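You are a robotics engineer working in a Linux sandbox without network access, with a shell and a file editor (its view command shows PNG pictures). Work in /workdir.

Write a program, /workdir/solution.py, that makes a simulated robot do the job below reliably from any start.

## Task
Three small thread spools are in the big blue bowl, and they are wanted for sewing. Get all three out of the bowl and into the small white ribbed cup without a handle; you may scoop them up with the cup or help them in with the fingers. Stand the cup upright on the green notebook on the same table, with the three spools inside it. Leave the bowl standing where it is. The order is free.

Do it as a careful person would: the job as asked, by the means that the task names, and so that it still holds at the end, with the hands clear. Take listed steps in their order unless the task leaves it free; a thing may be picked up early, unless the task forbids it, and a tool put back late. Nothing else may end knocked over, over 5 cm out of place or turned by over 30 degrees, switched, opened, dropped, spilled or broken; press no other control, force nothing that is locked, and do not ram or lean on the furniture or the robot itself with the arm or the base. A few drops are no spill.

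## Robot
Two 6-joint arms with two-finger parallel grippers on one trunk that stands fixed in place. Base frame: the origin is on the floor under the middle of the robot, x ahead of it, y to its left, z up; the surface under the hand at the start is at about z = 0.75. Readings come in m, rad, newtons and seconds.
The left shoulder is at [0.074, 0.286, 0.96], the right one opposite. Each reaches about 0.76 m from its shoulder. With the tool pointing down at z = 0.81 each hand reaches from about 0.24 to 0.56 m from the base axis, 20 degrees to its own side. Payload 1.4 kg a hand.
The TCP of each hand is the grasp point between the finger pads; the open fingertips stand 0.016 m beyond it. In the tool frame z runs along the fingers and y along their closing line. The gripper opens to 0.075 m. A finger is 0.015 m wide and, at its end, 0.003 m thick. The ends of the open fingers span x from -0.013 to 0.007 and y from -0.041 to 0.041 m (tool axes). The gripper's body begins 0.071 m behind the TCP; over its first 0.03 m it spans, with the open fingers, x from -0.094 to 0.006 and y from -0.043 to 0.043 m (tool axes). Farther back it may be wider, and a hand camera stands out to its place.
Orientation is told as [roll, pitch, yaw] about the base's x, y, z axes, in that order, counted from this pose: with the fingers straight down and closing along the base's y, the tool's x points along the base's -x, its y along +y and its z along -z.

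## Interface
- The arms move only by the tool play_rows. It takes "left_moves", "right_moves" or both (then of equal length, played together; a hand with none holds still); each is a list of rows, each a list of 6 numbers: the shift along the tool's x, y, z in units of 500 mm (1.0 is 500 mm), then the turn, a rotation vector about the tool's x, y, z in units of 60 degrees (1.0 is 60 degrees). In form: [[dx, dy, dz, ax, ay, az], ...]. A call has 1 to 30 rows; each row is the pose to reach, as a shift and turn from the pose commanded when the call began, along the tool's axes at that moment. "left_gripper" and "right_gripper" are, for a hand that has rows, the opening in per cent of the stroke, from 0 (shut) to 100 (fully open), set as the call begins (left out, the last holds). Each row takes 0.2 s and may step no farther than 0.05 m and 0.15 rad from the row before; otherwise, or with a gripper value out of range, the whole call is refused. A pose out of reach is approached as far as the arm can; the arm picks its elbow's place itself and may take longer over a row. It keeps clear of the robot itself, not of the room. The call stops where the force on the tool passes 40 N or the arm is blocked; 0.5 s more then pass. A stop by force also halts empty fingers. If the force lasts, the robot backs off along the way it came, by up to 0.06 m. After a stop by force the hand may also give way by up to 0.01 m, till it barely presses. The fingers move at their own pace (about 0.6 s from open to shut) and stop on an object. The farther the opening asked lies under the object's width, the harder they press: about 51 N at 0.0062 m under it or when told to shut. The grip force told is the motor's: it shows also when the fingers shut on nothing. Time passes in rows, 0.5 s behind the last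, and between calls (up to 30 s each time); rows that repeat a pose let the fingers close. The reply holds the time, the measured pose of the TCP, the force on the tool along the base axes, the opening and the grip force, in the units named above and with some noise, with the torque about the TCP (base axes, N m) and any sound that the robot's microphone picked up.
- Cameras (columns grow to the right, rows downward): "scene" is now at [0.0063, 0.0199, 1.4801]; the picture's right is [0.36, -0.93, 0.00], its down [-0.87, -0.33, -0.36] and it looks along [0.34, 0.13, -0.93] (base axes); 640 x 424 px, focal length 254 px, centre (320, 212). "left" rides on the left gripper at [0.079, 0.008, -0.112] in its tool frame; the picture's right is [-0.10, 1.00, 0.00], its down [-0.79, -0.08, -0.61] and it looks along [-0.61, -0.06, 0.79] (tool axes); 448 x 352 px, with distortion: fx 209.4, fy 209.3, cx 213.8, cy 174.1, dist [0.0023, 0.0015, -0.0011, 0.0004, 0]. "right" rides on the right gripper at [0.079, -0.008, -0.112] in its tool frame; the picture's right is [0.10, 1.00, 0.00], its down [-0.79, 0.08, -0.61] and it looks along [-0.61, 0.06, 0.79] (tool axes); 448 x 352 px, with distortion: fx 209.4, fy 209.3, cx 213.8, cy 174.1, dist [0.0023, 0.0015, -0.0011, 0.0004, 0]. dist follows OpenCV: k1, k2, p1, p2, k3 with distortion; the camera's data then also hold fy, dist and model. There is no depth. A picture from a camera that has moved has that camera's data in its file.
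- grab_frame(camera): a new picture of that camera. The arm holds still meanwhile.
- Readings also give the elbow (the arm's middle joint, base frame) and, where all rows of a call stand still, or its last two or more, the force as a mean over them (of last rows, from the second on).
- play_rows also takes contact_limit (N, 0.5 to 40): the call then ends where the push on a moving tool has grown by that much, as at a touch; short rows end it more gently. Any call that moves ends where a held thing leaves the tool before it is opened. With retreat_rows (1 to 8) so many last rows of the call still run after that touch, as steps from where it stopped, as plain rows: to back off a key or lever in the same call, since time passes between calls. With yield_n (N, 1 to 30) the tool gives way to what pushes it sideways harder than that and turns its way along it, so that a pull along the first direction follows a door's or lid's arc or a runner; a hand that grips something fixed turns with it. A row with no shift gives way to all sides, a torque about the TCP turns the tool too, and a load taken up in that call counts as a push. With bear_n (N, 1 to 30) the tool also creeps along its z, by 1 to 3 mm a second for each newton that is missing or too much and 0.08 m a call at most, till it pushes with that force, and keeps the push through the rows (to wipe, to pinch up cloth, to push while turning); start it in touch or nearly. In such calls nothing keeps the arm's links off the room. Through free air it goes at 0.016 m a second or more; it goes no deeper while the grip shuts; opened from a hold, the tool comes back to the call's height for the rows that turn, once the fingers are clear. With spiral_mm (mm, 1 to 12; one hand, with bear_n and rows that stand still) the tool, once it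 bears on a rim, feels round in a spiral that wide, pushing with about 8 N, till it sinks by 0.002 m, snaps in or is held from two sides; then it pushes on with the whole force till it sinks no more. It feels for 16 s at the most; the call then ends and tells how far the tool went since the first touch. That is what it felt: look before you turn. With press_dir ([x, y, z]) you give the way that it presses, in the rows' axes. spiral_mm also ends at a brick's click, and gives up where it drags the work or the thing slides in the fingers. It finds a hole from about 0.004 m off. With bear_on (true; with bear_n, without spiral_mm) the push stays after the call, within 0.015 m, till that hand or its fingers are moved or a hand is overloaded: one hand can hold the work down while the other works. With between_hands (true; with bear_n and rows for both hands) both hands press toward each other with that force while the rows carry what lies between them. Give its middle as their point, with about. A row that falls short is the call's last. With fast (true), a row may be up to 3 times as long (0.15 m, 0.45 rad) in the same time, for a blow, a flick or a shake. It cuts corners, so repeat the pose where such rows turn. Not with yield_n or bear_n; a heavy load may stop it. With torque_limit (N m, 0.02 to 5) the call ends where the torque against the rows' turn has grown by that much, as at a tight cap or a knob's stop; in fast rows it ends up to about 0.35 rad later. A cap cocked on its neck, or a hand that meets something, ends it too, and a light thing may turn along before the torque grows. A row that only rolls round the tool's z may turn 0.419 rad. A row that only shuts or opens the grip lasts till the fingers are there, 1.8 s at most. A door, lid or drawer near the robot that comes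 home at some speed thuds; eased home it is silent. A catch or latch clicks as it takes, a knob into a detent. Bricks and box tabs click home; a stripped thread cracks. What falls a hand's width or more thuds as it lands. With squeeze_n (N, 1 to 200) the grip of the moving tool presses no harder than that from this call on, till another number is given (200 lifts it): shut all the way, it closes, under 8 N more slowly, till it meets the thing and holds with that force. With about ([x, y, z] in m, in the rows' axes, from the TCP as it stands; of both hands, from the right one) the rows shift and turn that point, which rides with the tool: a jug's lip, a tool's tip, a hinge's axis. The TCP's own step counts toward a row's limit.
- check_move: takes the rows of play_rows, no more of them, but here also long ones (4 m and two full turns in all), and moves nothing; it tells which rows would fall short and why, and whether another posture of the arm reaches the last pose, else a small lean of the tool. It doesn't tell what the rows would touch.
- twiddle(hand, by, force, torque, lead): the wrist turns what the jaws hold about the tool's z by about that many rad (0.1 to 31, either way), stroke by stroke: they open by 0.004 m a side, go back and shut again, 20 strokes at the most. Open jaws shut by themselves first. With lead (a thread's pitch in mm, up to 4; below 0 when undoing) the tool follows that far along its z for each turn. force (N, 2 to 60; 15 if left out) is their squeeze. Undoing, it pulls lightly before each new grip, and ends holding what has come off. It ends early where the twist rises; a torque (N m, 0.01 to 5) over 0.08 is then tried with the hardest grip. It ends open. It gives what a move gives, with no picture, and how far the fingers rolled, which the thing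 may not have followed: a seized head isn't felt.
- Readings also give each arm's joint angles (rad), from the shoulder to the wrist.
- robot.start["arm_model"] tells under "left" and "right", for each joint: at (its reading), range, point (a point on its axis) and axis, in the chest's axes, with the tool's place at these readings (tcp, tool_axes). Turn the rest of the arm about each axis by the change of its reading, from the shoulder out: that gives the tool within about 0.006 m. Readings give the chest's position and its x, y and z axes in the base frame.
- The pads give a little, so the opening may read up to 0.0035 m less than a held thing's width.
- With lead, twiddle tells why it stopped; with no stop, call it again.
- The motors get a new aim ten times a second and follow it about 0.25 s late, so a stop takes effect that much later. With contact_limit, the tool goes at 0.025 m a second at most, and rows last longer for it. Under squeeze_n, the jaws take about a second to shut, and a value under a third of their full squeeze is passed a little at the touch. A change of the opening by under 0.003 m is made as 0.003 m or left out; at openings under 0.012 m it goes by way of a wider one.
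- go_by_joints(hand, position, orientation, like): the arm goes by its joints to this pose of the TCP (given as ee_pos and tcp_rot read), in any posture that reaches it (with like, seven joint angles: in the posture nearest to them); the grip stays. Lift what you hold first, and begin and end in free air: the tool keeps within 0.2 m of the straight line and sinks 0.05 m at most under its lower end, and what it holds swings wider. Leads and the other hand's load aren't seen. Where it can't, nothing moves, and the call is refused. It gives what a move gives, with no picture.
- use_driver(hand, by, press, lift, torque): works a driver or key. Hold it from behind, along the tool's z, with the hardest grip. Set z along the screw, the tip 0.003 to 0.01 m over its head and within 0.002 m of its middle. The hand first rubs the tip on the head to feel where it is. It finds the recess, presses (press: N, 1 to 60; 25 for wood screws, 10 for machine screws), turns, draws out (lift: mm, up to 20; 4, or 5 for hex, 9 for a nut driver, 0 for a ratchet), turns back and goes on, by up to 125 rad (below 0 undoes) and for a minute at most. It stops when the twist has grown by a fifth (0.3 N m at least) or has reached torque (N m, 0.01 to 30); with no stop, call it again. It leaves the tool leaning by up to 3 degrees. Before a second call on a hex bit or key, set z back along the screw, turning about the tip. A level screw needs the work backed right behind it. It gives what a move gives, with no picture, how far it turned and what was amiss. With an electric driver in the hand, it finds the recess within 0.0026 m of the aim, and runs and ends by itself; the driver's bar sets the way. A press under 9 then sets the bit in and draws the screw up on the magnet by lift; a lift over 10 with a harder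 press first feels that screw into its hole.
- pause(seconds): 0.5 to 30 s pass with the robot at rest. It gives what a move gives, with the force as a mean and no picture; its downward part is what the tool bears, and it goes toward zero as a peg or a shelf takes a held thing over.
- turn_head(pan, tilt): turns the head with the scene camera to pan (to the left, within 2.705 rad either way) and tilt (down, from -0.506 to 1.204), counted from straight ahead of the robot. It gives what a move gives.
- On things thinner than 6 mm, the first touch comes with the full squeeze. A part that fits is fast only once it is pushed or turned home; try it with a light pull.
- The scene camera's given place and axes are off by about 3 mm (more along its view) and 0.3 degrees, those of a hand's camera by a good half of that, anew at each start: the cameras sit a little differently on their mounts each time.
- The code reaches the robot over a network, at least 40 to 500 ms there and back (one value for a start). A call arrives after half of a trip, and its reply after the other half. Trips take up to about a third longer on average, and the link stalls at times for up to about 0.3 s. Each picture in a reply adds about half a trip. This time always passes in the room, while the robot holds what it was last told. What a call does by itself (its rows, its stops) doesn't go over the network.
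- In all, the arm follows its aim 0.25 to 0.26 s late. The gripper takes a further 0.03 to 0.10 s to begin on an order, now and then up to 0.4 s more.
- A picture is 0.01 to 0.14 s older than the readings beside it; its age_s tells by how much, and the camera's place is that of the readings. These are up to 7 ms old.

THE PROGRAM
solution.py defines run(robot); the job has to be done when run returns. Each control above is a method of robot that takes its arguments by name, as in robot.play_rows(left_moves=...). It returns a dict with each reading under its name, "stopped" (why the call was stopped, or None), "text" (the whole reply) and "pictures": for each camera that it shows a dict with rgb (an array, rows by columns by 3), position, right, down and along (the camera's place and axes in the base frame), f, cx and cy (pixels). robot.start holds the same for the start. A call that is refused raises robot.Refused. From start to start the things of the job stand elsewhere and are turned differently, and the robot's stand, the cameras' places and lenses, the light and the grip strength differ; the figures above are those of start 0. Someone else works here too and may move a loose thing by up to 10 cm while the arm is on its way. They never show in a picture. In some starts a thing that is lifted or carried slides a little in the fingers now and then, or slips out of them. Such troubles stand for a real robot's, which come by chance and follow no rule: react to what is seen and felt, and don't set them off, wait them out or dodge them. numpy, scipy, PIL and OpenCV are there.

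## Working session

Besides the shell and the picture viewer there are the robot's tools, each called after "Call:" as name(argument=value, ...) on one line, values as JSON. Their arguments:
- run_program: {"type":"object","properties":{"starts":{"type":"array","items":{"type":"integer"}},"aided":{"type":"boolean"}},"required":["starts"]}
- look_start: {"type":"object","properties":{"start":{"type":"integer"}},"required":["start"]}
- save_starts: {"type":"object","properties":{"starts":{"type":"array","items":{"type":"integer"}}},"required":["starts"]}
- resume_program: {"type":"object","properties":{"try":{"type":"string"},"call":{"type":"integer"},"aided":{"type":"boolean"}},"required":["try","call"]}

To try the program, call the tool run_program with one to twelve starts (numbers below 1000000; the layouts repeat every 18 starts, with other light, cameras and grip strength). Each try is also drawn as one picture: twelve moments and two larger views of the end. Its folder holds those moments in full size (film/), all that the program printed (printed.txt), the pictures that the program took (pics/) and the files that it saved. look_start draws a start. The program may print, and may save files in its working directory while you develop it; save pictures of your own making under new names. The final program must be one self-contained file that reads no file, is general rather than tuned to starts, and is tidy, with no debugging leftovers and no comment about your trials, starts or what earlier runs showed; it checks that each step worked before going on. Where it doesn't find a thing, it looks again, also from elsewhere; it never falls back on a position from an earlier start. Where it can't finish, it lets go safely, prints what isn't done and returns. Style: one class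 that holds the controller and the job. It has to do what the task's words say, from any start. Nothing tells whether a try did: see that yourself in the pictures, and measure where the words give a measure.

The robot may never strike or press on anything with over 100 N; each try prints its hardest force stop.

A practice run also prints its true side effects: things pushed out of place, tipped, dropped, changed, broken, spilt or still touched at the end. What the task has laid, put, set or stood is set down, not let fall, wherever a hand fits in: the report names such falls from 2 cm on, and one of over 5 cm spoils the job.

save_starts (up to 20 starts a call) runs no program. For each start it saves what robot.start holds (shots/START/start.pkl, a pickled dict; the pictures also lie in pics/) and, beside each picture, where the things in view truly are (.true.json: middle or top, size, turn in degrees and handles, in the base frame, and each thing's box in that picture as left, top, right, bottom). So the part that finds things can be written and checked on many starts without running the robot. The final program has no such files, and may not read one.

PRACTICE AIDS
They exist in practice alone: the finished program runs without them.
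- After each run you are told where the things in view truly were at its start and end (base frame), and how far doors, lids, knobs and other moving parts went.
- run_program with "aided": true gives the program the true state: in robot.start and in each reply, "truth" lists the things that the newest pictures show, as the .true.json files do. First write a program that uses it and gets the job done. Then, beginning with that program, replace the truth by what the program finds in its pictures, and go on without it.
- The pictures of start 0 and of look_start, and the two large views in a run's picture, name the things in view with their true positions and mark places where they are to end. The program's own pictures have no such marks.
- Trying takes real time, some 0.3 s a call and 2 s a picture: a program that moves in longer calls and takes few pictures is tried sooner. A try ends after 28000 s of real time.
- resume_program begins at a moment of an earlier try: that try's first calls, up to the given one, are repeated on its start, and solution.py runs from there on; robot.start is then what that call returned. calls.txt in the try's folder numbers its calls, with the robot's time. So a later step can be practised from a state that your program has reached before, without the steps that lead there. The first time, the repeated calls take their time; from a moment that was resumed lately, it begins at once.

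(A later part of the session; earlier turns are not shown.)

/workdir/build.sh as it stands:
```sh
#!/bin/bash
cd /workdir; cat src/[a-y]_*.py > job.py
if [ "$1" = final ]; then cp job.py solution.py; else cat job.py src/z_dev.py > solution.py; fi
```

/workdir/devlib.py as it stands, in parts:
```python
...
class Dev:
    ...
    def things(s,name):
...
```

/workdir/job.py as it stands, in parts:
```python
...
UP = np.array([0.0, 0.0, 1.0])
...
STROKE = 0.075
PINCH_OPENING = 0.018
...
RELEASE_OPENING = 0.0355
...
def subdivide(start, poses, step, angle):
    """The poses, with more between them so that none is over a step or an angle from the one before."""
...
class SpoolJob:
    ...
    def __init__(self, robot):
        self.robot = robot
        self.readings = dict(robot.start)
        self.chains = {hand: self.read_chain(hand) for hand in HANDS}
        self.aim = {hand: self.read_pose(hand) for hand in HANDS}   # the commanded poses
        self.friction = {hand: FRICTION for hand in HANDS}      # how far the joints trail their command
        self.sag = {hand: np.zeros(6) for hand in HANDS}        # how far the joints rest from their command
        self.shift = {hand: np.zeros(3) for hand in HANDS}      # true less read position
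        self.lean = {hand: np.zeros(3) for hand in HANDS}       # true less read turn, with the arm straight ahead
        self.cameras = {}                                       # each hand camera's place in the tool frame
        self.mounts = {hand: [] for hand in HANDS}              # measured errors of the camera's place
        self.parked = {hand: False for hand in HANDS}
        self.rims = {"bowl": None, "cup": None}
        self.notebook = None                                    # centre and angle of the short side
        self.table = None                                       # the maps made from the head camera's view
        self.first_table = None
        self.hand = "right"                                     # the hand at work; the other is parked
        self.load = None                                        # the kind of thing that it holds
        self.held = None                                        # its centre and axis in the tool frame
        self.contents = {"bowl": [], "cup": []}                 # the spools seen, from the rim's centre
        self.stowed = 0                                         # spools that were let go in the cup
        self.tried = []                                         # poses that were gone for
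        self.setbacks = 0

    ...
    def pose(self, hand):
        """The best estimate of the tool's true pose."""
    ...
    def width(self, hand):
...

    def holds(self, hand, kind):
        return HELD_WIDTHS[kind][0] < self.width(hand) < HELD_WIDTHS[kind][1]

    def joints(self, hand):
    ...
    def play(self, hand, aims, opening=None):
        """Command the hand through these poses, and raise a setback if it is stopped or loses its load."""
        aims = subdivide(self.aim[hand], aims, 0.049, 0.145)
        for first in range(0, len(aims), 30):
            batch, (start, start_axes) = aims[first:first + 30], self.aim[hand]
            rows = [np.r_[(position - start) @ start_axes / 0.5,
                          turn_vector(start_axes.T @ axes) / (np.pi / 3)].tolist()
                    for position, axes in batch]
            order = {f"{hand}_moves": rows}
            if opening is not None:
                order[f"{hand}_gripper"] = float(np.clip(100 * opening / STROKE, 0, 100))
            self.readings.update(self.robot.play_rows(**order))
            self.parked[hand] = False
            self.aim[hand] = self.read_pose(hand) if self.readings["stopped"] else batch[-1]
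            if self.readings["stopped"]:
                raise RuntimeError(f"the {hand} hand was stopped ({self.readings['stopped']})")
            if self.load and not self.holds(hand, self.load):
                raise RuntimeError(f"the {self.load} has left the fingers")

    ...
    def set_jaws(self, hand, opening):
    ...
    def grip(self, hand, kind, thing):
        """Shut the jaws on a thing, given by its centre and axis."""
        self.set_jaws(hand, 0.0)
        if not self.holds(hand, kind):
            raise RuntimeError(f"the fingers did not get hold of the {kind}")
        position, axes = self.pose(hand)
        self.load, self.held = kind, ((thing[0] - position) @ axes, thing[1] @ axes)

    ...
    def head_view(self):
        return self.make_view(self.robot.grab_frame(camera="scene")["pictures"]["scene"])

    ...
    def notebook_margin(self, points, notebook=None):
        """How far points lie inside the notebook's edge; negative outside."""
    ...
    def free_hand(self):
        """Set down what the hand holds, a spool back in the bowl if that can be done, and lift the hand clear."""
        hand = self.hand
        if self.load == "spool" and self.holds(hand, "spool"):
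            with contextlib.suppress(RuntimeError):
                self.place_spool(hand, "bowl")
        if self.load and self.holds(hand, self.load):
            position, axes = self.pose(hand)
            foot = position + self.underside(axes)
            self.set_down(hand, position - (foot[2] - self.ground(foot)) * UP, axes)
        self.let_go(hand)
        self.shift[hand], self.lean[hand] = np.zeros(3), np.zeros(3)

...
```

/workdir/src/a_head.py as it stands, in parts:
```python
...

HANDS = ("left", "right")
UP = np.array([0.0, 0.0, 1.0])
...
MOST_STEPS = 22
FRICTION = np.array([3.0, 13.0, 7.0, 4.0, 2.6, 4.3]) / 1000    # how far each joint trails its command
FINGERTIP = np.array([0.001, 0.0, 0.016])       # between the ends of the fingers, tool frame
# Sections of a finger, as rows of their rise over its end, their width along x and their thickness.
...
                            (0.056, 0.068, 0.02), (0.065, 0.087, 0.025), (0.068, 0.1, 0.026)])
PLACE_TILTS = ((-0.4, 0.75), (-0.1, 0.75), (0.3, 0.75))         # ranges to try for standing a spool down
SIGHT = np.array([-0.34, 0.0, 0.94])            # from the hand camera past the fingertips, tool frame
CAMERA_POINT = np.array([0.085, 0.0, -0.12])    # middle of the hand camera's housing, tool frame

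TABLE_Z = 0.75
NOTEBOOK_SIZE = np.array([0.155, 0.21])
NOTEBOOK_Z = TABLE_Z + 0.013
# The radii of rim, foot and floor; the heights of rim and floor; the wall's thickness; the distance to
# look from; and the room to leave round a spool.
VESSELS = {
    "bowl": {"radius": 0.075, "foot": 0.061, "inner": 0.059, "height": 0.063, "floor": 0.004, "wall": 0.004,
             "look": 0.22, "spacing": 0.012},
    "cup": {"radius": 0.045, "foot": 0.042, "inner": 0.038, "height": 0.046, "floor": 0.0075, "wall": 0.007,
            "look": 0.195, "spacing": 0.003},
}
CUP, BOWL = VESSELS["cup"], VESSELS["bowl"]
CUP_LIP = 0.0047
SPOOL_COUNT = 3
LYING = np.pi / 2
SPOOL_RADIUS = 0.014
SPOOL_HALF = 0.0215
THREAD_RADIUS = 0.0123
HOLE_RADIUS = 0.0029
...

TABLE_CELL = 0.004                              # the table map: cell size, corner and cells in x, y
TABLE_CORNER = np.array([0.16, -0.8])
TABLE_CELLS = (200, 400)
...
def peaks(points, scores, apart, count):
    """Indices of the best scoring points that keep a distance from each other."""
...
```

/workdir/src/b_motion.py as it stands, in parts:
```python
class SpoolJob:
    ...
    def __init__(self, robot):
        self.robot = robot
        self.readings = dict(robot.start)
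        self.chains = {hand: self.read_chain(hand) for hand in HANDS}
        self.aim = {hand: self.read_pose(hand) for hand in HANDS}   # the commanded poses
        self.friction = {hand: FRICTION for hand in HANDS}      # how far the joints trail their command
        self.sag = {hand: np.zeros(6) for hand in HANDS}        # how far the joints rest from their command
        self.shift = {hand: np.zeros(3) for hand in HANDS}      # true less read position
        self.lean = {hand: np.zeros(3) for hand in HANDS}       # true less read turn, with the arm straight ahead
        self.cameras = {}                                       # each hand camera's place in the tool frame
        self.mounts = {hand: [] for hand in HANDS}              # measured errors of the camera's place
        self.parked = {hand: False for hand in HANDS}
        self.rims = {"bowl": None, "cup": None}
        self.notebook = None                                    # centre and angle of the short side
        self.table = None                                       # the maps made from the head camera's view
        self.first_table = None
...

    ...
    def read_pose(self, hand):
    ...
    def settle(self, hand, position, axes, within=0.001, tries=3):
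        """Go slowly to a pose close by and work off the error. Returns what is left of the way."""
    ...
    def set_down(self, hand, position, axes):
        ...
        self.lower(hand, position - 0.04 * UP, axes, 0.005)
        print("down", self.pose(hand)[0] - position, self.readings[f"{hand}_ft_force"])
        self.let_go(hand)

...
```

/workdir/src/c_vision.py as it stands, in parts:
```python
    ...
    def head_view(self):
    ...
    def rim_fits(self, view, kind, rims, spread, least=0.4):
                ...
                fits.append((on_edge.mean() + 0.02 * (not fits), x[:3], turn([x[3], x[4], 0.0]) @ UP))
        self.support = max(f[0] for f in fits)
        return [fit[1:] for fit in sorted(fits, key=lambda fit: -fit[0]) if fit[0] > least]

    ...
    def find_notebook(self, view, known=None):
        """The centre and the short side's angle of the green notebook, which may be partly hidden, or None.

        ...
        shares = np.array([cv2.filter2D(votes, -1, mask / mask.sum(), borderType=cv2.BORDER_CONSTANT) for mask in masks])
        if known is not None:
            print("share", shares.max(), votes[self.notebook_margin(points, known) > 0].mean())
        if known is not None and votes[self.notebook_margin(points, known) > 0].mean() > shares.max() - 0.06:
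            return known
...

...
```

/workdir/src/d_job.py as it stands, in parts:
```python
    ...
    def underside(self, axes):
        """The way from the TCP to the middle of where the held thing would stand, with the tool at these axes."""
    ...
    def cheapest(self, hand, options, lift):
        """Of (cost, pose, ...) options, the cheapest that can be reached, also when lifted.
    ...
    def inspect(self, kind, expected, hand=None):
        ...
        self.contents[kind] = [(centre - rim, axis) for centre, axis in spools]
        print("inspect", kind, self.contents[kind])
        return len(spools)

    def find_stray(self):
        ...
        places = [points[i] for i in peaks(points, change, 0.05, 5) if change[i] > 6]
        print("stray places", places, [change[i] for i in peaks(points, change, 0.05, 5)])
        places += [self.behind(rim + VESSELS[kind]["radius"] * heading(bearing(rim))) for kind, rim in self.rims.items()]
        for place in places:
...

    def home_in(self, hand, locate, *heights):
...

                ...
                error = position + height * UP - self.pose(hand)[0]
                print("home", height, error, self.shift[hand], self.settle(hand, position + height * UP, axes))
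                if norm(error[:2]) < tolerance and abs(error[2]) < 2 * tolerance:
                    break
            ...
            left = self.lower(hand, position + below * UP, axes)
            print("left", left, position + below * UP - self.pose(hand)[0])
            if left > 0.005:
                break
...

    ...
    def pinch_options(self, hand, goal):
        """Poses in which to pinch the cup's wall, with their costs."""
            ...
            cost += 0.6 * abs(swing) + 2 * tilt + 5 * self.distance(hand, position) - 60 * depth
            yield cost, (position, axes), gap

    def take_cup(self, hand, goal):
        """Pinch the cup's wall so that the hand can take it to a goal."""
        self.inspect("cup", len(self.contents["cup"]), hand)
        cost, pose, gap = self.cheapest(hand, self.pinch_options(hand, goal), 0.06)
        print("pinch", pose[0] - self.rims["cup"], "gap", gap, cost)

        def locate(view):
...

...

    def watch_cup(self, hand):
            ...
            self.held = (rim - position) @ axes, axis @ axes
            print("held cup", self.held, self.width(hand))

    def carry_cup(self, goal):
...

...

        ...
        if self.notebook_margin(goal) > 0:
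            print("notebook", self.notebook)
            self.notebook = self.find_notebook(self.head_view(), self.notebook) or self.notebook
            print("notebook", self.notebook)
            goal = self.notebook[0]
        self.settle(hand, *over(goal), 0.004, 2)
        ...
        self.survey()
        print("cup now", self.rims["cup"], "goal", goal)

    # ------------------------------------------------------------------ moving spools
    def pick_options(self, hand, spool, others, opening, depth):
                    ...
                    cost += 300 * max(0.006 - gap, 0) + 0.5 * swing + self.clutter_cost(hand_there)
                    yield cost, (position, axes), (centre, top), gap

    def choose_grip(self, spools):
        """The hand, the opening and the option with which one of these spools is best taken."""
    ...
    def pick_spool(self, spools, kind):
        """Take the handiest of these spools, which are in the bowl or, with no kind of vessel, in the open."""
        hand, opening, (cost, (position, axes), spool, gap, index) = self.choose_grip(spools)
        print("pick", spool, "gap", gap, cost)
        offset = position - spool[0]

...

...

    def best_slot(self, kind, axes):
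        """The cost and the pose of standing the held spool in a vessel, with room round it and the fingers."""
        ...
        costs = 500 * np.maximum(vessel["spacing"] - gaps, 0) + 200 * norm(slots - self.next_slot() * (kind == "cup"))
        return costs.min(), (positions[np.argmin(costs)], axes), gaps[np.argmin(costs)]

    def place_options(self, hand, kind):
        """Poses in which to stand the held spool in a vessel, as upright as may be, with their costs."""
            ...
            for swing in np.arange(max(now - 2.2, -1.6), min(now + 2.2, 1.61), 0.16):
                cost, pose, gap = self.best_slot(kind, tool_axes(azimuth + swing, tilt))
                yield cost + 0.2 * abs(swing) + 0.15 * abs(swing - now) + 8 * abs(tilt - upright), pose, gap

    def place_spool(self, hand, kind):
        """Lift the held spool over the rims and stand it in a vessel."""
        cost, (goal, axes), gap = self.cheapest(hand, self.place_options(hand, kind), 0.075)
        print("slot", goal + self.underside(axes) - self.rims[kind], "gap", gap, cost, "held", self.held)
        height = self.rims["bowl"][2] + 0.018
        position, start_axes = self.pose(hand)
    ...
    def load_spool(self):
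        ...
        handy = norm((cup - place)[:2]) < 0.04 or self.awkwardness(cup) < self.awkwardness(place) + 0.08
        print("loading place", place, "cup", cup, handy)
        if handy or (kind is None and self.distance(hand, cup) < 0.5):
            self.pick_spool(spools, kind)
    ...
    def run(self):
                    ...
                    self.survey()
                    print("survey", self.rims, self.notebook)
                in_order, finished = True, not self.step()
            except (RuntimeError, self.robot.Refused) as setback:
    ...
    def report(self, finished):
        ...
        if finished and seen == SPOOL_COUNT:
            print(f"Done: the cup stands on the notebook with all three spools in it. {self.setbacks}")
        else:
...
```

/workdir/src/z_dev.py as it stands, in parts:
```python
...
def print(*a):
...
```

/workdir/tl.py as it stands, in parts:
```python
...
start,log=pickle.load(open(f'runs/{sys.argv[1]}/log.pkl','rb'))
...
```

```bash
cd /workdir && cat > chaos_cup.py <<'EOF'


# ---- recovery test (not part of the final program): lets the loaded cup go in mid-air once ----
_Plain = SpoolJob
class SpoolJob(_Plain):
    def __init__(s, robot):
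        super().__init__(robot)
        rng = np.random.default_rng(int(robot.start["pictures"]["scene"]["rgb"].sum()))
        s.margin, s.fired = rng.uniform(-0.045, 0.02), False
    def play(s, hand, aims, opening=None):
        if s.load == "cup" and len(s.contents["cup"]) == 3 and not s.fired:
            aims = subdivide(s.aim[hand], aims, 0.01, 0.145)
            for k, (p, a) in enumerate(aims):
                if s.notebook_margin(p + s.shift[hand] + a @ s.held[0]) > s.margin and p[2] > s.rims["cup"][2] + 0.012:
                    super().play(hand, aims[:k + 1])
                    s.load, s.fired = None, True
                    print("CHAOS", s.margin, s.pose(hand)[0])
                    super().play(hand, [s.aim[hand]] * 3, 0.016)
                    p, a = s.aim[hand]
                    super().play(hand, [(p + 0.01 * UP, a)] * 3, 0.016)
                    super().play(hand, [s.aim[hand]] * 4, 0.0)
                    s.load = "cup"
                    raise RuntimeError("the cup has left the fingers")
        super().play(hand, aims, opening)
EOF
cat job.py chaos_cup.py src/z_dev.py > solution.py; python -c "import solution"; awk -F'[][]' '$2>=225' runs/012_start24/notes.txt | grep -v " home \| left " | cut -c1-200; python tl.py 012_start24 240 249 | cut -c1-250
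```

```text
[244] held cup (([-0.0059,  0.0414, -0.001 ]), ([-0.2996,  0.0169, -0.9539])) 0.0061
[249] survey {'bowl': ([ 0.5485, -0.0482,  0.813 ]), 'cup': ([ 0.4053, -0.0075,  0.796 ])} (([0.508, 0.272, 0.763]), (0.32))
[251] inspect cup [(([-0.0148,  0.0153, -0.017 ]), ([ 0., -0.,  1.])), (([ 0.0124,  0.0196, -0.017 ]), ([-0.,  0.,  1.])), (([ 0.0224, -0.0067, -0.017 ]), ([0., 0., 1.]))]
[254] inspect bowl []
[258] inspect cup [(([-0.0149,  0.0151, -0.017 ]), ([0., 0., 1.])), (([ 0.0124,  0.0197, -0.017 ]), ([-0.,  0.,  1.])), (([ 0.0224, -0.0067, -0.017 ]), ([ 0., -0.,  1.]))]
[258] pinch [-0.031  -0.0259 -0.0139] gap 0.004490561180507712 1.4462025264581546
[273] held cup (([-0.0108,  0.04  , -0.0129]), ([-0.3405, -0.0255, -0.9399])) 0.006
[275] held cup (([-0.0108,  0.0399, -0.0128]), ([-0.3388, -0.026 , -0.9405])) 0.006
[277] held cup (([-0.0107,  0.0397, -0.0134]), ([-0.3341, -0.0188, -0.9423])) 0.006
[279] held cup (([-0.0107,  0.0399, -0.013 ]), ([-0.3369, -0.0236, -0.9412])) 0.006
[281] held cup (([-0.0107,  0.04  , -0.0131]), ([-0.3396, -0.0257, -0.9402])) 0.006
[283] held cup (([-0.0107,  0.04  , -0.0132]), ([-0.3412, -0.0303, -0.9395])) 0.006
[285] held cup (([-0.0108,  0.0399, -0.0129]), ([-0.34  , -0.0233, -0.9401])) 0.006
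[285] notebook (([0.508, 0.272, 0.763]), (0.32))
[286] share 0.54111326 0.5398923
[286] notebook (([0.508, 0.272, 0.763]), (0.32))
[298] down [-0.0012  0.0002 -0.0025] [-1.3, 0.4, 7.1]
[302] cup now [0.5067 0.2751 0.809 ] goal [0.508 0.272 0.763]
[304] inspect cup [(([-0.0213,  0.0027, -0.017 ]), ([ 0., -0.,  1.])), (([-0.0027,  0.023 , -0.017 ]), ([ 0., -0.,  1.])), (([ 0.0217,  0.0084, -0.017 ]), ([0., 0., 1.]))]
[307] inspect bowl []
[309] Done: the cup stands on the notebook with all three spools in it. 3
240 play l n2 t281.6 p[ 0.378  -0.0518  0.7827] F[ 0. -0.  2.] w0.0177 g0  | s[ 0.41  -0.023  0.773] 0
241 play l n3 t282.8 p[ 0.3776 -0.0522  0.7831] F[-3.  4.  1.] w0.0068 g53  | s[ 0.41  -0.022  0.773] 0
242 play l n3 t283.9 p[ 0.3729 -0.0489  0.8094] F[ 0. -1. -5.] w0.0126 g5  | s[ 0.404 -0.021  0.788] 13
243 play l n1 t284.7 p[ 0.376  -0.051   0.8143] F[ 4. -3. -4.] w0.0061 g53  | s[ 0.408 -0.021  0.792] 2
244 grab l  | s[ 0.408 -0.021  0.792] 2
245 play l n3 t287.1 p[ 0.3868 -0.0207  0.8348] F[ 0.  0. -1.] w0.0 g41 stopped in row 3 (left hand): the held thing left the tool; the commanded pose is now the measured one | s[ 0.407 -0.009  0.773] 0
246 play l n3 t288.3 p[ 0.3869 -0.0208  0.835 ] F[-0.  0.  0.] w0.018 g0  | s[ 0.407 -0.009  0.773] 0
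247 play l n4 t289.7 p[ 0.389  -0.0221  0.8937] F[-1.  1. -2.] w0.018 g0  | s[ 0.407 -0.009  0.773] 0
248 play l n17 t293.7 p[0.2162 0.5208 0.9902] F[-3. -6. -4.] w0.018 g0  | s[ 0.407 -0.009  0.773] 0
249 grab r  | s[ 0.407 -0.009  0.773] 0
```

```bash
cd /workdir && python - <<'EOF'
p='src/b_motion.py'; s=open(p).read()
s=s.replace('''    def holds(self, hand, kind):
        return HELD_WIDTHS[kind][0] < self.width(hand) < HELD_WIDTHS[kind][1]
''','''    def holds(self, hand):
        return self.load is not None and self.width(hand) > HELD_WIDTHS[self.load][0]
''')
s=s.replace("if self.load and not self.holds(hand, self.load):","if self.load and not self.holds(hand):")
s=s.replace("        if not self.holds(hand, kind):\n","        if not HELD_WIDTHS[kind][0] < self.width(hand) < HELD_WIDTHS[kind][1]:\n")
s=s.replace('''                order[f"{hand}_gripper"] = float(np.clip(100 * opening / STROKE, 0, 100))
''','''                order[f"{hand}_gripper"] = float(np.clip(100 * opening / STROKE, 0, 100))
                self.shut = opening == 0
''')
s=s.replace('''        self.load = None
        if self.readings[f"{hand}_finger_force"] > 3:
            self.set_jaws(hand, PINCH_OPENING if self.width(hand) < 0.013 else RELEASE_OPENING)
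''','''        least, self.load = RELEASE_OPENING if self.load == "spool" else PINCH_OPENING, None
        if self.shut:
            self.set_jaws(hand, max(least, self.width(hand) + 0.008))
''')
s=s.replace('''        self.load = None                                        # the kind''','''        self.shut = False                                       # whether its jaws were told to shut
        self.load = None                                        # the kind''')
open(p,'w').write(s)
p='src/d_job.py'; s=open(p).read()
s=s.replace('if self.load == "spool" and self.holds(hand, "spool"):','if self.load == "spool" and self.holds(hand):')
s=s.replace('if self.load and self.holds(hand, self.load):','if self.holds(hand):')
open(p,'w').write(s)
EOF
grep -n "holds" src/*.py; ./build.sh; cat job.py chaos_cup.py src/z_dev.py > solution.py; python -c "import solution"
```

```text
src/b_motion.py:26:        self.load = None                                        # the kind of thing that it holds
src/b_motion.py:120:    def holds(self, hand):
src/b_motion.py:145:            if self.load and not self.holds(hand):
src/d_job.py:386:        """Set down what the hand holds, a spool back in the bowl if that can be done, and lift the hand clear."""
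src/d_job.py:388:        if self.load == "spool" and self.holds(hand):
src/d_job.py:391:        if self.holds(hand):
```

Call:
run_program(starts=[32,33,34,35,36,37], aided=true)

```text
start 32: the program ran to its end; ended at 344 s after 266 calls; force stops 0; side effects: none; picture: runs/015_start32/film.png
truly, at the start (base frame, m): thread spool middle [0.47, -0.13, 0.775], turned 90.0 degrees; sorting dish middle [0.393, -0.379, 0.773], turned -32.0 degrees; thread spool middle [0.47, -0.07, 0.775], turned 90.0 degrees; thread spool middle [0.42, -0.1, 0.775], turned 90.0 degrees; notebook middle [0.367, 0.242, 0.756], turned 150.0 degrees; washing bowl middle [0.45, -0.1, 0.781], turned 90.0 degrees; felt pen cap middle [0.631, -0.365, 0.888], turned -141.0 degrees; felt pen cap middle [0.631, -0.384, 0.894], turned -91.0 degrees; roller drum middle [0.575, 0.1, 0.766], turned to 0.6 degrees (shut 0.0, open 360.0); gel pen cap middle [0.642, -0.347, 0.882], turned 172.0 degrees; rubber roller middle [0.584, 0.034, 0.762], turned 98.0 degrees; felt pen cap middle [0.642, -0.401, 0.886], turned -41.0 degrees; permanent marker cap middle [0.67, -0.374, 0.877], turned 90.0 degrees; felt pen middle [0.64, -0.366, 0.827], turned -141.0 degrees; felt pen middle [0.64, -0.381, 0.83], turned -91.0 degrees; whiteboard marker cap middle [0.67, -0.391, 0.871], turned 28.0 degrees
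truly, at the end (base frame, m): thread spool middle [0.344, 0.243, 0.792], turned 143.0 degrees; sorting dish middle [0.365, 0.246, 0.786], turned 66.0 degrees; thread spool middle [0.378, 0.238, 0.792], turned -165.0 degrees; thread spool middle [0.368, 0.265, 0.792], turned 146.0 degrees; notebook middle [0.367, 0.242, 0.756], turned 150.0 degrees; rubber stamp middle [0.56, 0.385, 0.789], turned 105.0 degrees; ink pad lid middle [0.578, 0.578, 0.752], turned to 180.0 degrees (shut 0.0, open 180.0)
truly, parts that move: roller drum turns from 0 (shut) to 360 (open) degrees: 0.6 at the start, 0.6 to 0.6 on the way, 0.6 at the end; ink pad lid turns from 0 (shut) to 180 (open) degrees: 180 at the start, 180 to 180 on the way, 180 at the end
[266] Done: the cup stands on the notebook with all three spools in it. 1

start 33: the program ran to its end; ended at 343 s after 281 calls; force stops 0; side effects: none; picture: runs/015_start33/film.png
truly, at the start (base frame, m): thread spool middle [0.52, -0.08, 0.775], turned 90.0 degrees; sorting dish middle [0.517, -0.239, 0.773], turned 61.0 degrees; thread spool middle [0.52, -0.02, 0.775], turned 90.0 degrees; thread spool middle [0.47, -0.05, 0.775], turned 90.0 degrees; notebook middle [0.443, 0.304, 0.756], turned 159.0 degrees; washing bowl middle [0.5, -0.05, 0.781], turned 90.0 degrees; felt pen cap middle [0.681, -0.315, 0.888], turned -141.0 degrees; felt pen cap middle [0.681, -0.334, 0.894], turned -91.0 degrees; gel pen cap middle [0.692, -0.297, 0.882], turned 172.0 degrees; roller drum middle [0.625, 0.15, 0.766], turned to 0.6 degrees (shut 0.0, open 360.0); rubber roller middle [0.634, 0.084, 0.762], turned 98.0 degrees; ballpoint pen cap middle [0.706, -0.287, 0.876], turned 127.0 degrees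; felt pen cap middle [0.692, -0.351, 0.886], turned -41.0 degrees; felt pen middle [0.69, -0.316, 0.827], turned -141.0 degrees; felt pen middle [0.69, -0.331, 0.83], turned -91.0 degrees; permanent marker cap middle [0.72, -0.324, 0.877], turned 90.0 degrees
truly, at the end (base frame, m): thread spool middle [0.413, 0.273, 0.796], turned 159.0 degrees; sorting dish middle [0.427, 0.297, 0.786], turned 141.0 degrees; thread spool middle [0.44, 0.279, 0.792], turned -137.0 degrees; thread spool middle [0.42, 0.299, 0.792], turned 163.0 degrees; notebook middle [0.443, 0.304, 0.756], turned 159.0 degrees
truly, parts that move: roller drum turns from 0 (shut) to 360 (open) degrees: 0.6 at the start, 0.6 to 0.6 on the way, 0.6 at the end; ink pad lid turns from 0 (shut) to 180 (open) degrees: 180 at the start, 180 to 180 on the way, 180 at the end
[281] Done: the cup stands on the notebook with all three spools in it. 3

start 34: the program ran to its end; ended at 411 s after 287 calls; force stops 0; side effects: none; picture: runs/015_start34/film.png
truly, at the start (base frame, m): thread spool middle [0.47, -0.08, 0.775], turned 90.0 degrees; sorting dish middle [0.465, -0.285, 0.773], turned 0.0 degrees; thread spool middle [0.47, -0.02, 0.775], turned 90.0 degrees; thread spool middle [0.42, -0.05, 0.775], turned 90.0 degrees; notebook middle [0.385, 0.297, 0.756], turned 140.0 degrees; washing bowl middle [0.45, -0.05, 0.781], turned 90.0 degrees; roller drum middle [0.575, 0.15, 0.766], turned to 0.6 degrees (shut 0.0, open 360.0); rubber roller middle [0.584, 0.084, 0.762], turned 98.0 degrees; felt pen cap middle [0.631, -0.315, 0.888], turned -141.0 degrees; felt pen cap middle [0.631, -0.334, 0.894], turned -91.0 degrees; gel pen cap middle [0.642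, -0.297, 0.882], turned 172.0 degrees; ballpoint pen cap middle [0.656, -0.287, 0.876], turned 127.0 degrees; felt pen cap middle [0.642, -0.351, 0.886], turned -41.0 degrees; felt pen middle [0.64, -0.316, 0.827], turned -141.0 degrees; permanent marker cap middle [0.67, -0.324, 0.877], turned 90.0 degrees; felt pen middle [0.64, -0.331, 0.83], turned -91.0 degrees
truly, at the end (base frame, m): thread spool middle [0.359, 0.303, 0.792], turned 132.0 degrees; sorting dish middle [0.38, 0.298, 0.786], turned 82.0 degrees; thread spool middle [0.401, 0.297, 0.792], turned -140.0 degrees; thread spool middle [0.386, 0.32, 0.792], turned 134.0 degrees; notebook middle [0.385, 0.297, 0.756], turned 140.0 degrees; rubber stamp middle [0.56, 0.435, 0.789], turned 105.0 degrees
truly, parts that move: roller drum turns from 0 (shut) to 360 (open) degrees: 0.6 at the start, 0.6 to 0.6 on the way, 0.6 at the end; ink pad lid turns from 0 (shut) to 180 (open) degrees: 180 at the start, 180 to 180 on the way, 180 at the end
[287] Done: the cup stands on the notebook with all three spools in it. 2

start 35: the program ran to its end; ended at 347 s after 259 calls; force stops 0; side effects: none; picture: runs/015_start35/film.png
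truly, at the start (base frame, m): thread spool middle [0.57, -0.08, 0.775], turned 90.0 degrees; sorting dish middle [0.557, -0.27, 0.773], turned -80.0 degrees; thread spool middle [0.57, -0.02, 0.775], turned 90.0 degrees; thread spool middle [0.52, -0.05, 0.775], turned 90.0 degrees; notebook middle [0.455, 0.167, 0.756], turned 24.0 degrees; washing bowl middle [0.55, -0.05, 0.781], turned 90.0 degrees
truly, at the end (base frame, m): thread spool middle [0.451, 0.141, 0.792], turned -122.0 degrees; sorting dish middle [0.45, 0.163, 0.786], turned -38.0 degrees; thread spool middle [0.428, 0.156, 0.792], turned 37.0 degrees; thread spool middle [0.456, 0.172, 0.792], turned 96.0 degrees; notebook middle [0.455, 0.167, 0.756], turned 24.0 degrees
truly, parts that move: roller drum turns from 0 (shut) to 360 (open) degrees: 0.6 at the start, 0.6 to 0.6 on the way, 0.6 at the end
[259] Done: the cup stands on the notebook with all three spools in it. 2

start 36: the program ran to its end; ended at 311 s after 234 calls; force stops 0; side effects: none; picture: runs/015_start36/film.png
truly, at the start (base frame, m): thread spool middle [0.52, -0.08, 0.775], turned 90.0 degrees; sorting dish middle [0.417, -0.238, 0.773], turned 96.0 degrees; thread spool middle [0.52, -0.02, 0.775], turned 90.0 degrees; thread spool middle [0.47, -0.05, 0.775], turned 90.0 degrees; notebook middle [0.427, 0.272, 0.756], turned 79.0 degrees; washing bowl middle [0.5, -0.05, 0.781], turned 90.0 degrees; felt pen cap middle [0.681, -0.315, 0.888], turned -141.0 degrees; felt pen cap middle [0.681, -0.334, 0.894], turned -91.0 degrees; gel pen cap middle [0.692, -0.297, 0.882], turned 172.0 degrees; ballpoint pen cap middle [0.706, -0.287, 0.876], turned 127.0 degrees; felt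 pen cap middle [0.692, -0.351, 0.886], turned -41.0 degrees; felt pen middle [0.69, -0.331, 0.83], turned -91.0 degrees; permanent marker cap middle [0.72, -0.324, 0.877], turned 90.0 degrees; whiteboard marker cap middle [0.72, -0.341, 0.871], turned 28.0 degrees; felt pen middle [0.699, -0.345, 0.826], turned -41.0 degrees; pencil middle [0.724, -0.289, 0.84], turned 80.0 degrees
truly, at the end (base frame, m): thread spool middle [0.386, 0.256, 0.795], turned 120.0 degrees; sorting dish middle [0.406, 0.257, 0.786], turned 167.0 degrees; thread spool middle [0.424, 0.255, 0.792], turned 179.0 degrees; thread spool middle [0.403, 0.28, 0.794], turned 126.0 degrees; notebook middle [0.427, 0.272, 0.756], turned 79.0 degrees
truly, parts that move: roller drum turns from 0 (shut) to 360 (open) degrees: 0.6 at the start, 0.6 to 0.6 on the way, 0.6 at the end
[234] Done: the cup stands on the notebook with all three spools in it. 2

start 37: the program ran to its end; ended at 357 s after 267 calls; force stops 0; side effects: none; picture: runs/015_start37/film.png
truly, at the start (base frame, m): thread spool middle [0.57, -0.08, 0.775], turned 90.0 degrees; sorting dish middle [0.593, -0.321, 0.773], turned 141.0 degrees; thread spool middle [0.57, -0.02, 0.775], turned 90.0 degrees; thread spool middle [0.52, -0.05, 0.775], turned 90.0 degrees; notebook middle [0.465, 0.27, 0.756], turned -141.0 degrees; washing bowl middle [0.55, -0.05, 0.781], turned 90.0 degrees
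truly, at the end (base frame, m): thread spool middle [0.459, 0.243, 0.792], turned -99.0 degrees; sorting dish middle [0.447, 0.262, 0.786], turned -136.0 degrees; thread spool middle [0.431, 0.248, 0.792], turned 70.0 degrees; thread spool middle [0.442, 0.277, 0.792], turned 166.0 degrees; notebook middle [0.465, 0.27, 0.756], turned -141.0 degrees
truly, parts that move: roller drum turns from 0 (shut) to 360 (open) degrees: 0.6 at the start, 0.6 to 0.6 on the way, 0.6 at the end; ink pad lid turns from 0 (shut) to 180 (open) degrees: 180 at the start, 180 to 180 on the way, 180 at the end
[267] Done: the cup stands on the notebook with all three spools in it. 2
```

```bash
cd /workdir && for s in 32 33 34 35 36 37; do echo "== $s"; grep -E "CHAOS|Setback|pinch|survey" runs/015_start$s/notes.txt | awk '/CHAOS|Setback/{f=1} f' | cut -c1-150 | head -14; python ev.py 015_start$s | grep -E "bowl|notebook|STOP|dish" | cut -c1-170 | head -12; done
```

```text
== 32
[212] CHAOS 0.008778139357873999 [0.3257 0.1087 0.8271]
[215] Setback: the cup has left the fingers.
[219] survey {'bowl': ([ 0.4503, -0.0992,  0.813 ]), 'cup': ([0.3538, 0.1497, 0.809 ])} (([0.3653, 0.2413, 0.763 ]), (2.64))
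[225] pinch [-0.0197 -0.0352 -0.0059] gap 0.0040507042409590275 1.3634926888145946
213 sorting dish moved [0.351 0.15  0.812] [ 0.    -0.001 -0.026] tcp [0.334 0.125 0.825]
== 33
[10] Setback: the cup has moved.
[12] survey {'bowl': ([ 0.5029, -0.0409,  0.813 ]), 'cup': ([ 0.5662, -0.1996,  0.796 ])} (([0.444, 0.312, 0.763]), (2.7600000000000002))
[18] pinch [-0.0135  0.0381 -0.0139] gap 0.023711639053879678 1.4120882489979856
[182] pinch [-0.0325 -0.024  -0.0059] gap 0.0028567226165853894 2.2891386841825647
[210] CHAOS -0.006060081012136939 [0.4004 0.1719 0.8241]
[213] Setback: the cup has left the fingers.
[217] survey {'bowl': ([ 0.5031, -0.0408,  0.813 ]), 'cup': ([0.4115, 0.1959, 0.796 ])} (([0.4427, 0.3133, 0.763 ]), (2.7600000000000002))
[223] Setback: the cup has moved.
[225] survey {'bowl': ([ 0.5032, -0.0409,  0.813 ]), 'cup': ([0.4114, 0.1959, 0.796 ])} (([0.4427, 0.3133, 0.763 ]), (2.7600000000000002))
[233] pinch [ 0.0057  0.04   -0.0139] gap 0.006631648903107319 0.9034581680547655
9 sorting dish moved [ 0.517 -0.239  0.773] [0.045 0.03  0.   ] tcp [ 0.516 -0.232  0.868]
50 sorting dish in hand [-0.002 -0.042  0.008] -> [ 0.001 -0.043  0.014] tilt 1 1 w 0.0059 0.0056 at [0.364, -0.099, 0.774] rows 1
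211 sorting dish moved [0.404 0.201 0.814] [-0.002 -0.009 -0.031] tcp [0.395 0.162 0.829]
274 sorting dish moved [0.427 0.295 0.793] [ 0.     0.002 -0.007] tcp [0.425 0.333 0.807]
== 34
[190] Setback: the left hand was stopped (stopped in row 4 (left hand): the held thing left the tool; the commanded pose is now the measured one).
[194] survey {'bowl': ([ 0.4581, -0.0401,  0.813 ]), 'cup': ([ 0.3222, -0.0932,  0.796 ])} (([0.388, 0.308, 0.763]), (2.44))
[201] pinch [-0.0366 -0.0172 -0.0139] gap 0.011058607334564298 1.3005916973823675
[228] CHAOS -0.04438159127947389 [0.3204 0.116  0.8274]
[231] Setback: the cup has left the fingers.
[235] survey {'bowl': ([ 0.4579, -0.04  ,  0.813 ]), 'cup': ([0.3381, 0.1509, 0.796 ])} (([0.388, 0.308, 0.763]), (2.44))
[241] pinch [-0.0241 -0.0324 -0.0139] gap 0.008922609509079353 0.5829166942119725
190 STOP stopped in row 4 (left hand): the held thing left the tool; the commanded pose is now the measured one w 0.0
190 sorting dish in hand [0.002 0.045 0.022] -> [0.018 0.047 0.056] tilt 2 0 w 0.0059 0.0 at [0.315, -0.103, 0.773] rows 4
220 sorting dish in hand [-0.002  0.043  0.013] -> [0.003 0.043 0.018] tilt 1 3 w 0.0063 0.0059 at [0.297, -0.025, 0.799] rows 5
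229 sorting dish moved [0.333 0.14  0.811] [-0.001  0.    -0.038] tcp [0.31  0.105 0.83 ]
== 35
[12] Setback: the cup is not seen where it was.
[15] survey {'bowl': ([ 0.5444, -0.0481,  0.813 ]), 'cup': ([ 0.4594, -0.2381,  0.796 ])} (([0.452, 0.166, 0.763]), (0.44))
[21] pinch [-0.012   0.0386 -0.0139] gap 0.06047242227346706 0.8413706538721208
[174] pinch [-0.0333 -0.0228 -0.0059] gap 0.0037143879583366427 2.398686641521994
[196] CHAOS -0.014682639337991188 [0.3783 0.0006 0.8269]
[199] Setback: the cup has left the fingers.
[203] survey {'bowl': ([ 0.5444, -0.0484,  0.813 ]), 'cup': ([0.4024, 0.0222, 0.796 ])} (([0.452, 0.166, 0.763]), (0.44))
[209] pinch [-0.0067  0.0399 -0.0139] gap 0.0033468578093741727 1.6660567254202685
11 sorting dish moved [ 0.557 -0.27   0.773] [-0.084  0.026  0.   ] tcp [ 0.549 -0.23   0.845]
13 sorting dish moved [ 0.473 -0.244  0.773] [-0.01   0.003  0.   ] tcp [ 0.548 -0.23   0.897]
197 sorting dish moved [0.406 0.025 0.809] [-0.004 -0.003 -0.029] tcp [ 0.389 -0.011  0.84 ]
252 sorting dish moved [0.448 0.161 0.793] [ 0.002  0.002 -0.007] tcp [0.43  0.192 0.809]
== 36
[195] CHAOS -0.013823156507481872 [0.3878 0.1481 0.8226]
[198] Setback: the cup has left the fingers.
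[202] survey {'bowl': ([ 0.5035, -0.0523,  0.813 ]), 'cup': ([0.4075, 0.1761, 0.796 ])} (([0.428, 0.268, 0.763]), (1.36))
[208] pinch [ 0.0081  0.0396 -0.0139] gap 0.007205104149239958 0.8993191587744508
[226] Setback: the left hand was stopped (stopped in row 3 (left hand): the held thing left the tool; the commanded pose is now the measured one).
[230] survey {'bowl': ([ 0.5036, -0.0525,  0.813 ]), 'cup': ([0.4093, 0.2543, 0.809 ])} (([0.428, 0.27 , 0.763]), (1.36))
196 sorting dish moved [0.402 0.192 0.808] [-0.002 -0.008 -0.025] tcp [0.386 0.16  0.822]
222 sorting dish in hand [-0.004 -0.043  0.006] -> [ 0.006 -0.041  0.032] tilt 11 18 w 0.0059 0.0037 at [0.393, 0.178, 0.789] rows 4
226 STOP stopped in row 3 (left hand): the held thing left the tool; the commanded pose is now the measured one w 0.0
226 sorting dish in hand [ 0.007 -0.04   0.032] -> [ 0.021 -0.028  0.063] tilt 17 0 w 0.0037 0.0 at [0.406, 0.257, 0.786] rows 3
== 37
[12] Setback: the cup is not seen where it was.
[15] survey {'bowl': ([ 0.5563, -0.0496,  0.813 ]), 'cup': ([ 0.5268, -0.3509,  0.796 ])} (([0.464, 0.268, 0.763]), (0.68))
[21] pinch [-0.0016  0.0404 -0.0139] gap 0.15108337045311673 1.166797060671029
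[192] pinch [-0.0284 -0.0288 -0.0099] gap 0.00330241240719179 1.8757715566202198
[211] CHAOS -0.017854929526283096 [0.4216 0.1032 0.8216]
[214] Setback: the cup has left the fingers.
[218] survey {'bowl': ([ 0.5563, -0.0492,  0.813 ]), 'cup': ([0.4375, 0.1357, 0.796 ])} (([0.464, 0.268, 0.763]), (0.68))
[224] pinch [ 0.0371  0.016  -0.0139] gap 0.0029058871262220855 1.98272811584625
11 sorting dish moved [ 0.593 -0.321  0.773] [-0.074 -0.028  0.   ] tcp [ 0.592 -0.281  0.841]
212 sorting dish moved [0.43  0.137 0.808] [-0.003 -0.003 -0.028] tcp [0.414 0.094 0.831]
260 sorting dish moved [0.446 0.26  0.792] [ 0.001  0.002 -0.006] tcp [0.479 0.282 0.813]
```

```bash
cd /workdir && rm -rf src_dev && cp -r src src_dev && python - <<'EOF'
import re
def edit(path, pairs):
    s=open(path).read()
    for a,b in pairs:
        assert s.count(a)==1,(path,a,s.count(a))
        s=s.replace(a,b)
    open(path,'w').write(s)

s=open('src/a_head.py').read()
a=s.index('HANDS = ('); b=s.index('TABLE_Z = 0.75')
s=s[:a]+'''MOST_STEPS = 22
UP = np.array([0.0, 0.0, 1.0])

# The hands. Points and directions are in the tool frame.
HANDS = ("left", "right")
TOOL_DOWN = np.diag([-1.0, 1.0, -1.0])
FRICTION = np.array([3.0, 13.0, 7.0, 4.0, 2.6, 4.3]) / 1000     # how far each joint trails its command
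FINGERTIP = np.array([0.001, 0.0, 0.016])                       # between the ends of the fingers
CAMERA_POINT = np.array([0.085, 0.0, -0.12])                    # the middle of the camera's housing
SIGHT = np.array([-0.34, 0.0, 0.94])                            # from the camera past the fingertips
# Sections of a finger, as rows of their rise over its end, their width along x and their thickness.
FINGER_SECTIONS = np.array([(0.0, 0.01, 0.003), (0.021, 0.029, 0.007), (0.039, 0.047, 0.013),
                            (0.056, 0.068, 0.02), (0.065, 0.087, 0.025), (0.068, 0.1, 0.026)])

# The grips.
STROKE = 0.075
PINCH_OPENING = 0.018                                           # round the cup's wall
HOLD_OPENING = 0.03                                             # the room that a held spool takes
RELEASE_OPENING = 0.0355                                        # just clear of a spool's ends
SPOOL_GRIPS = ((0.041, 0.013), (0.036, 0.008))                  # opening and depth: roomy, and for tight places
PLACE_TILTS = ((-0.4, 0.75), (-0.1, 0.75), (0.3, 0.75))         # ranges to try for standing a spool down
HELD_WIDTHS = {"cup": (0.002, 0.013), "spool": (0.013, 0.033)}

# The things.
'''+s[b:]
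s=s.replace('''CUP_LIP = 0.0047
SPOOL_COUNT = 3
LYING = np.pi / 2
SPOOL_RADIUS = 0.014
SPOOL_HALF = 0.0215
''','''CUP_LIP = 0.0047                                                # the width of the rim as it is seen
SPOOL_COUNT = 3
LYING = np.pi / 2                                               # the lean of a spool on its side
SPOOL_RADIUS = 0.014
SPOOL_HALF = 0.0215                                             # half of its length
''')
s=s.replace('''TABLE_CELL = 0.004                              # the table map: cell size, corner and cells in x, y
''','''# The table map: the size of a cell, the first cell's place and the number of cells along x and y.
TABLE_CELL = 0.004
''')
open('src/a_head.py','w').write(s)

edit('src/b_motion.py',[
('''        print("down", self.pose(hand)[0] - position, self.readings[f"{hand}_ft_force"])\n''',''),
('''        self.aim = {hand: self.read_pose(hand) for hand in HANDS}   # the commanded poses
''','''        self.aim = dict(zip(HANDS, map(self.read_pose, HANDS)))  # the commanded poses
'''),
])
edit('src/c_vision.py',[
('''        self.support = max(f[0] for f in fits)\n''',''),
('''        if known is not None:
            print("share", shares.max(), votes[self.notebook_margin(points, known) > 0].mean())
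''',''),
])
edit('src/d_job.py',[
('''        print("inspect", kind, self.contents[kind])\n''',''),
('''        print("stray places", places, [change[i] for i in peaks(points, change, 0.05, 5)])\n''',''),
('''                print("home", height, error, self.shift[hand], self.settle(hand, position + height * UP, axes))
''','''                self.settle(hand, position + height * UP, axes)
'''),
('''            print("left", left, position + below * UP - self.pose(hand)[0])\n''',''),
('''            yield cost, (position, axes), gap

    def take_cup''','''            yield cost, (position, axes)

    def take_cup'''),
('''        cost, pose, gap = self.cheapest(hand, self.pinch_options(hand, goal), 0.06)
        print("pinch", pose[0] - self.rims["cup"], "gap", gap, cost)
''','''        _, pose = self.cheapest(hand, self.pinch_options(hand, goal), 0.06)
'''),
('''            print("held cup", self.held, self.width(hand))\n''',''),
('''            print("notebook", self.notebook)
            self.notebook = self.find_notebook(self.head_view(), self.notebook) or self.notebook
            print("notebook", self.notebook)
''','''            self.notebook = self.find_notebook(self.head_view(), self.notebook) or self.notebook
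'''),
('''        print("cup now", self.rims["cup"], "goal", goal)\n''',''),
('''yield cost, (position, axes), (centre, top), gap''','''yield cost, (position, axes), (centre, top)'''),
('''(cost, (position, axes), spool, gap, index) = self.choose_grip(spools)
        print("pick", spool, "gap", gap, cost)
''','''(_, (position, axes), spool, index) = self.choose_grip(spools)
'''),
('''(positions[np.argmin(costs)], axes), gaps[np.argmin(costs)]''','''(positions[np.argmin(costs)], axes)'''),
('''cost, pose, gap = self.best_slot(''','''cost, pose = self.best_slot('''),
('''8 * abs(tilt - upright), pose, gap''','''8 * abs(tilt - upright), pose'''),
('''        cost, (goal, axes), gap = self.cheapest(hand, self.place_options(hand, kind), 0.075)
        print("slot", goal + self.underside(axes) - self.rims[kind], "gap", gap, cost, "held", self.held)
''','''        _, (goal, axes) = self.cheapest(hand, self.place_options(hand, kind), 0.075)
'''),
('''        print("loading place", place, "cup", cup, handy)\n''',''),
('''                    print("survey", self.rims, self.notebook)\n''',''),
('''print(f"Done: the cup stands on the notebook with all three spools in it. {self.setbacks}")''','''print("Done: the cup stands on the notebook with all three spools in it.")'''),
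])
EOF
./build.sh final; grep -n "print(" solution.py; awk 'length>120{print FILENAME": "FNR": "length": "$0}' src/[a-d]*.py; python -m pyflakes solution.py 2>&1 | head; python -m pycodestyle --version 2>&1 | head -1
```

```text
1249:                print(f"Setback: {setback}.")
1262:            print("Done: the cup stands on the notebook with all three spools in it.")
1265:            print(f"Not done: {seen} of the three spools were seen in the cup, which {where} the notebook.")
src/c_vision.py: 149: 123:         count, labels, stats, _ = cv2.connectedComponentsWithStats(opened(wood & (red > 0.75 * np.percentile(red, 85)), 5))
src/c_vision.py: 166: 122:         self.table.update(vessels=vessels, free=TABLE_CELL * cv2.distanceTransform(1 - opened(things, 3), cv2.DIST_L2, 5))
src/c_vision.py: 178: 121:         shares = np.array([cv2.filter2D(votes, -1, mask / mask.sum(), borderType=cv2.BORDER_CONSTANT) for mask in masks])
src/c_vision.py: 337: 123:         outside = np.all([norm((centres - rim)[:, :2]) > VESSELS[kind]["foot"] for kind, rim in self.rims.items()], axis=0)
src/c_vision.py: 343: 121:         centres = lattice(spool[0], 0.008, 0.001) if kind else lattice(spool[0], 0.025, 0.0015, np.arange(-3, 4) * 0.003)
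src/c_vision.py: 357: 123:         scores = self.spool_scores(view, self.edge_field(view), centres, lines) - 8 * np.abs(slides) - 0.4 * np.abs(swings)
src/d_job.py: 59: 123:             return option[0] + 1.5 * sum(norm(position - p) < 0.012 and np.trace(axes.T @ a) > 2.85 for p, a in self.tried)
src/d_job.py: 154: 121:         places += [self.behind(rim + VESSELS[kind]["radius"] * heading(bearing(rim))) for kind, rim in self.rims.items()]
src/d_job.py: 188: 123:         for swing, tilt, side, depth in itertools.product(np.arange(-1.6, 1.61, 0.1), least + np.arange(3) * 0.12, (1, -1),
src/d_job.py: 215: 128:         for rim, axis in self.rim_fits(view, "cup", tilted(centres, np.arange(-2, 3) * 0.12), [0.02, 0.02, 0.02, 0.1, 0.1])[:1]:
src/d_job.py: 273: 121:                        for option in self.pick_options(hand, spool, spools[:index] + spools[index + 1:], opening, depth)]
src/d_job.py: 349: 125:         hand, cup, place = self.hand_for(self.rims["bowl"] if kind else spools[0][0]), self.rims["cup"], self.loading_place()
python3.13: No module named pyflakes
python3.13: No module named pycodestyle
```

```bash
cd /workdir && awk 'length>120 {print FILENAME": "FNR": "length}' src/[a-d]*.py; wc -l src/*.py solution.py; cat build.sh
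```

```text
src/c_vision.py: 149: 123
src/c_vision.py: 166: 122
src/c_vision.py: 178: 121
src/c_vision.py: 337: 123
src/c_vision.py: 343: 121
src/c_vision.py: 357: 123
src/d_job.py: 59: 123
src/d_job.py: 154: 121
src/d_job.py: 188: 123
src/d_job.py: 215: 128
src/d_job.py: 273: 121
src/d_job.py: 349: 125
   241 src/a_head.py
   248 src/b_motion.py
   362 src/c_vision.py
   418 src/d_job.py
    28 src/z_dev.py
  1269 solution.py
  2566 total
#!/bin/bash
cd /workdir; cat src/[a-y]_*.py > job.py
if [ "$1" = final ]; then cp job.py solution.py; else cat job.py src/z_dev.py > solution.py; fi
```

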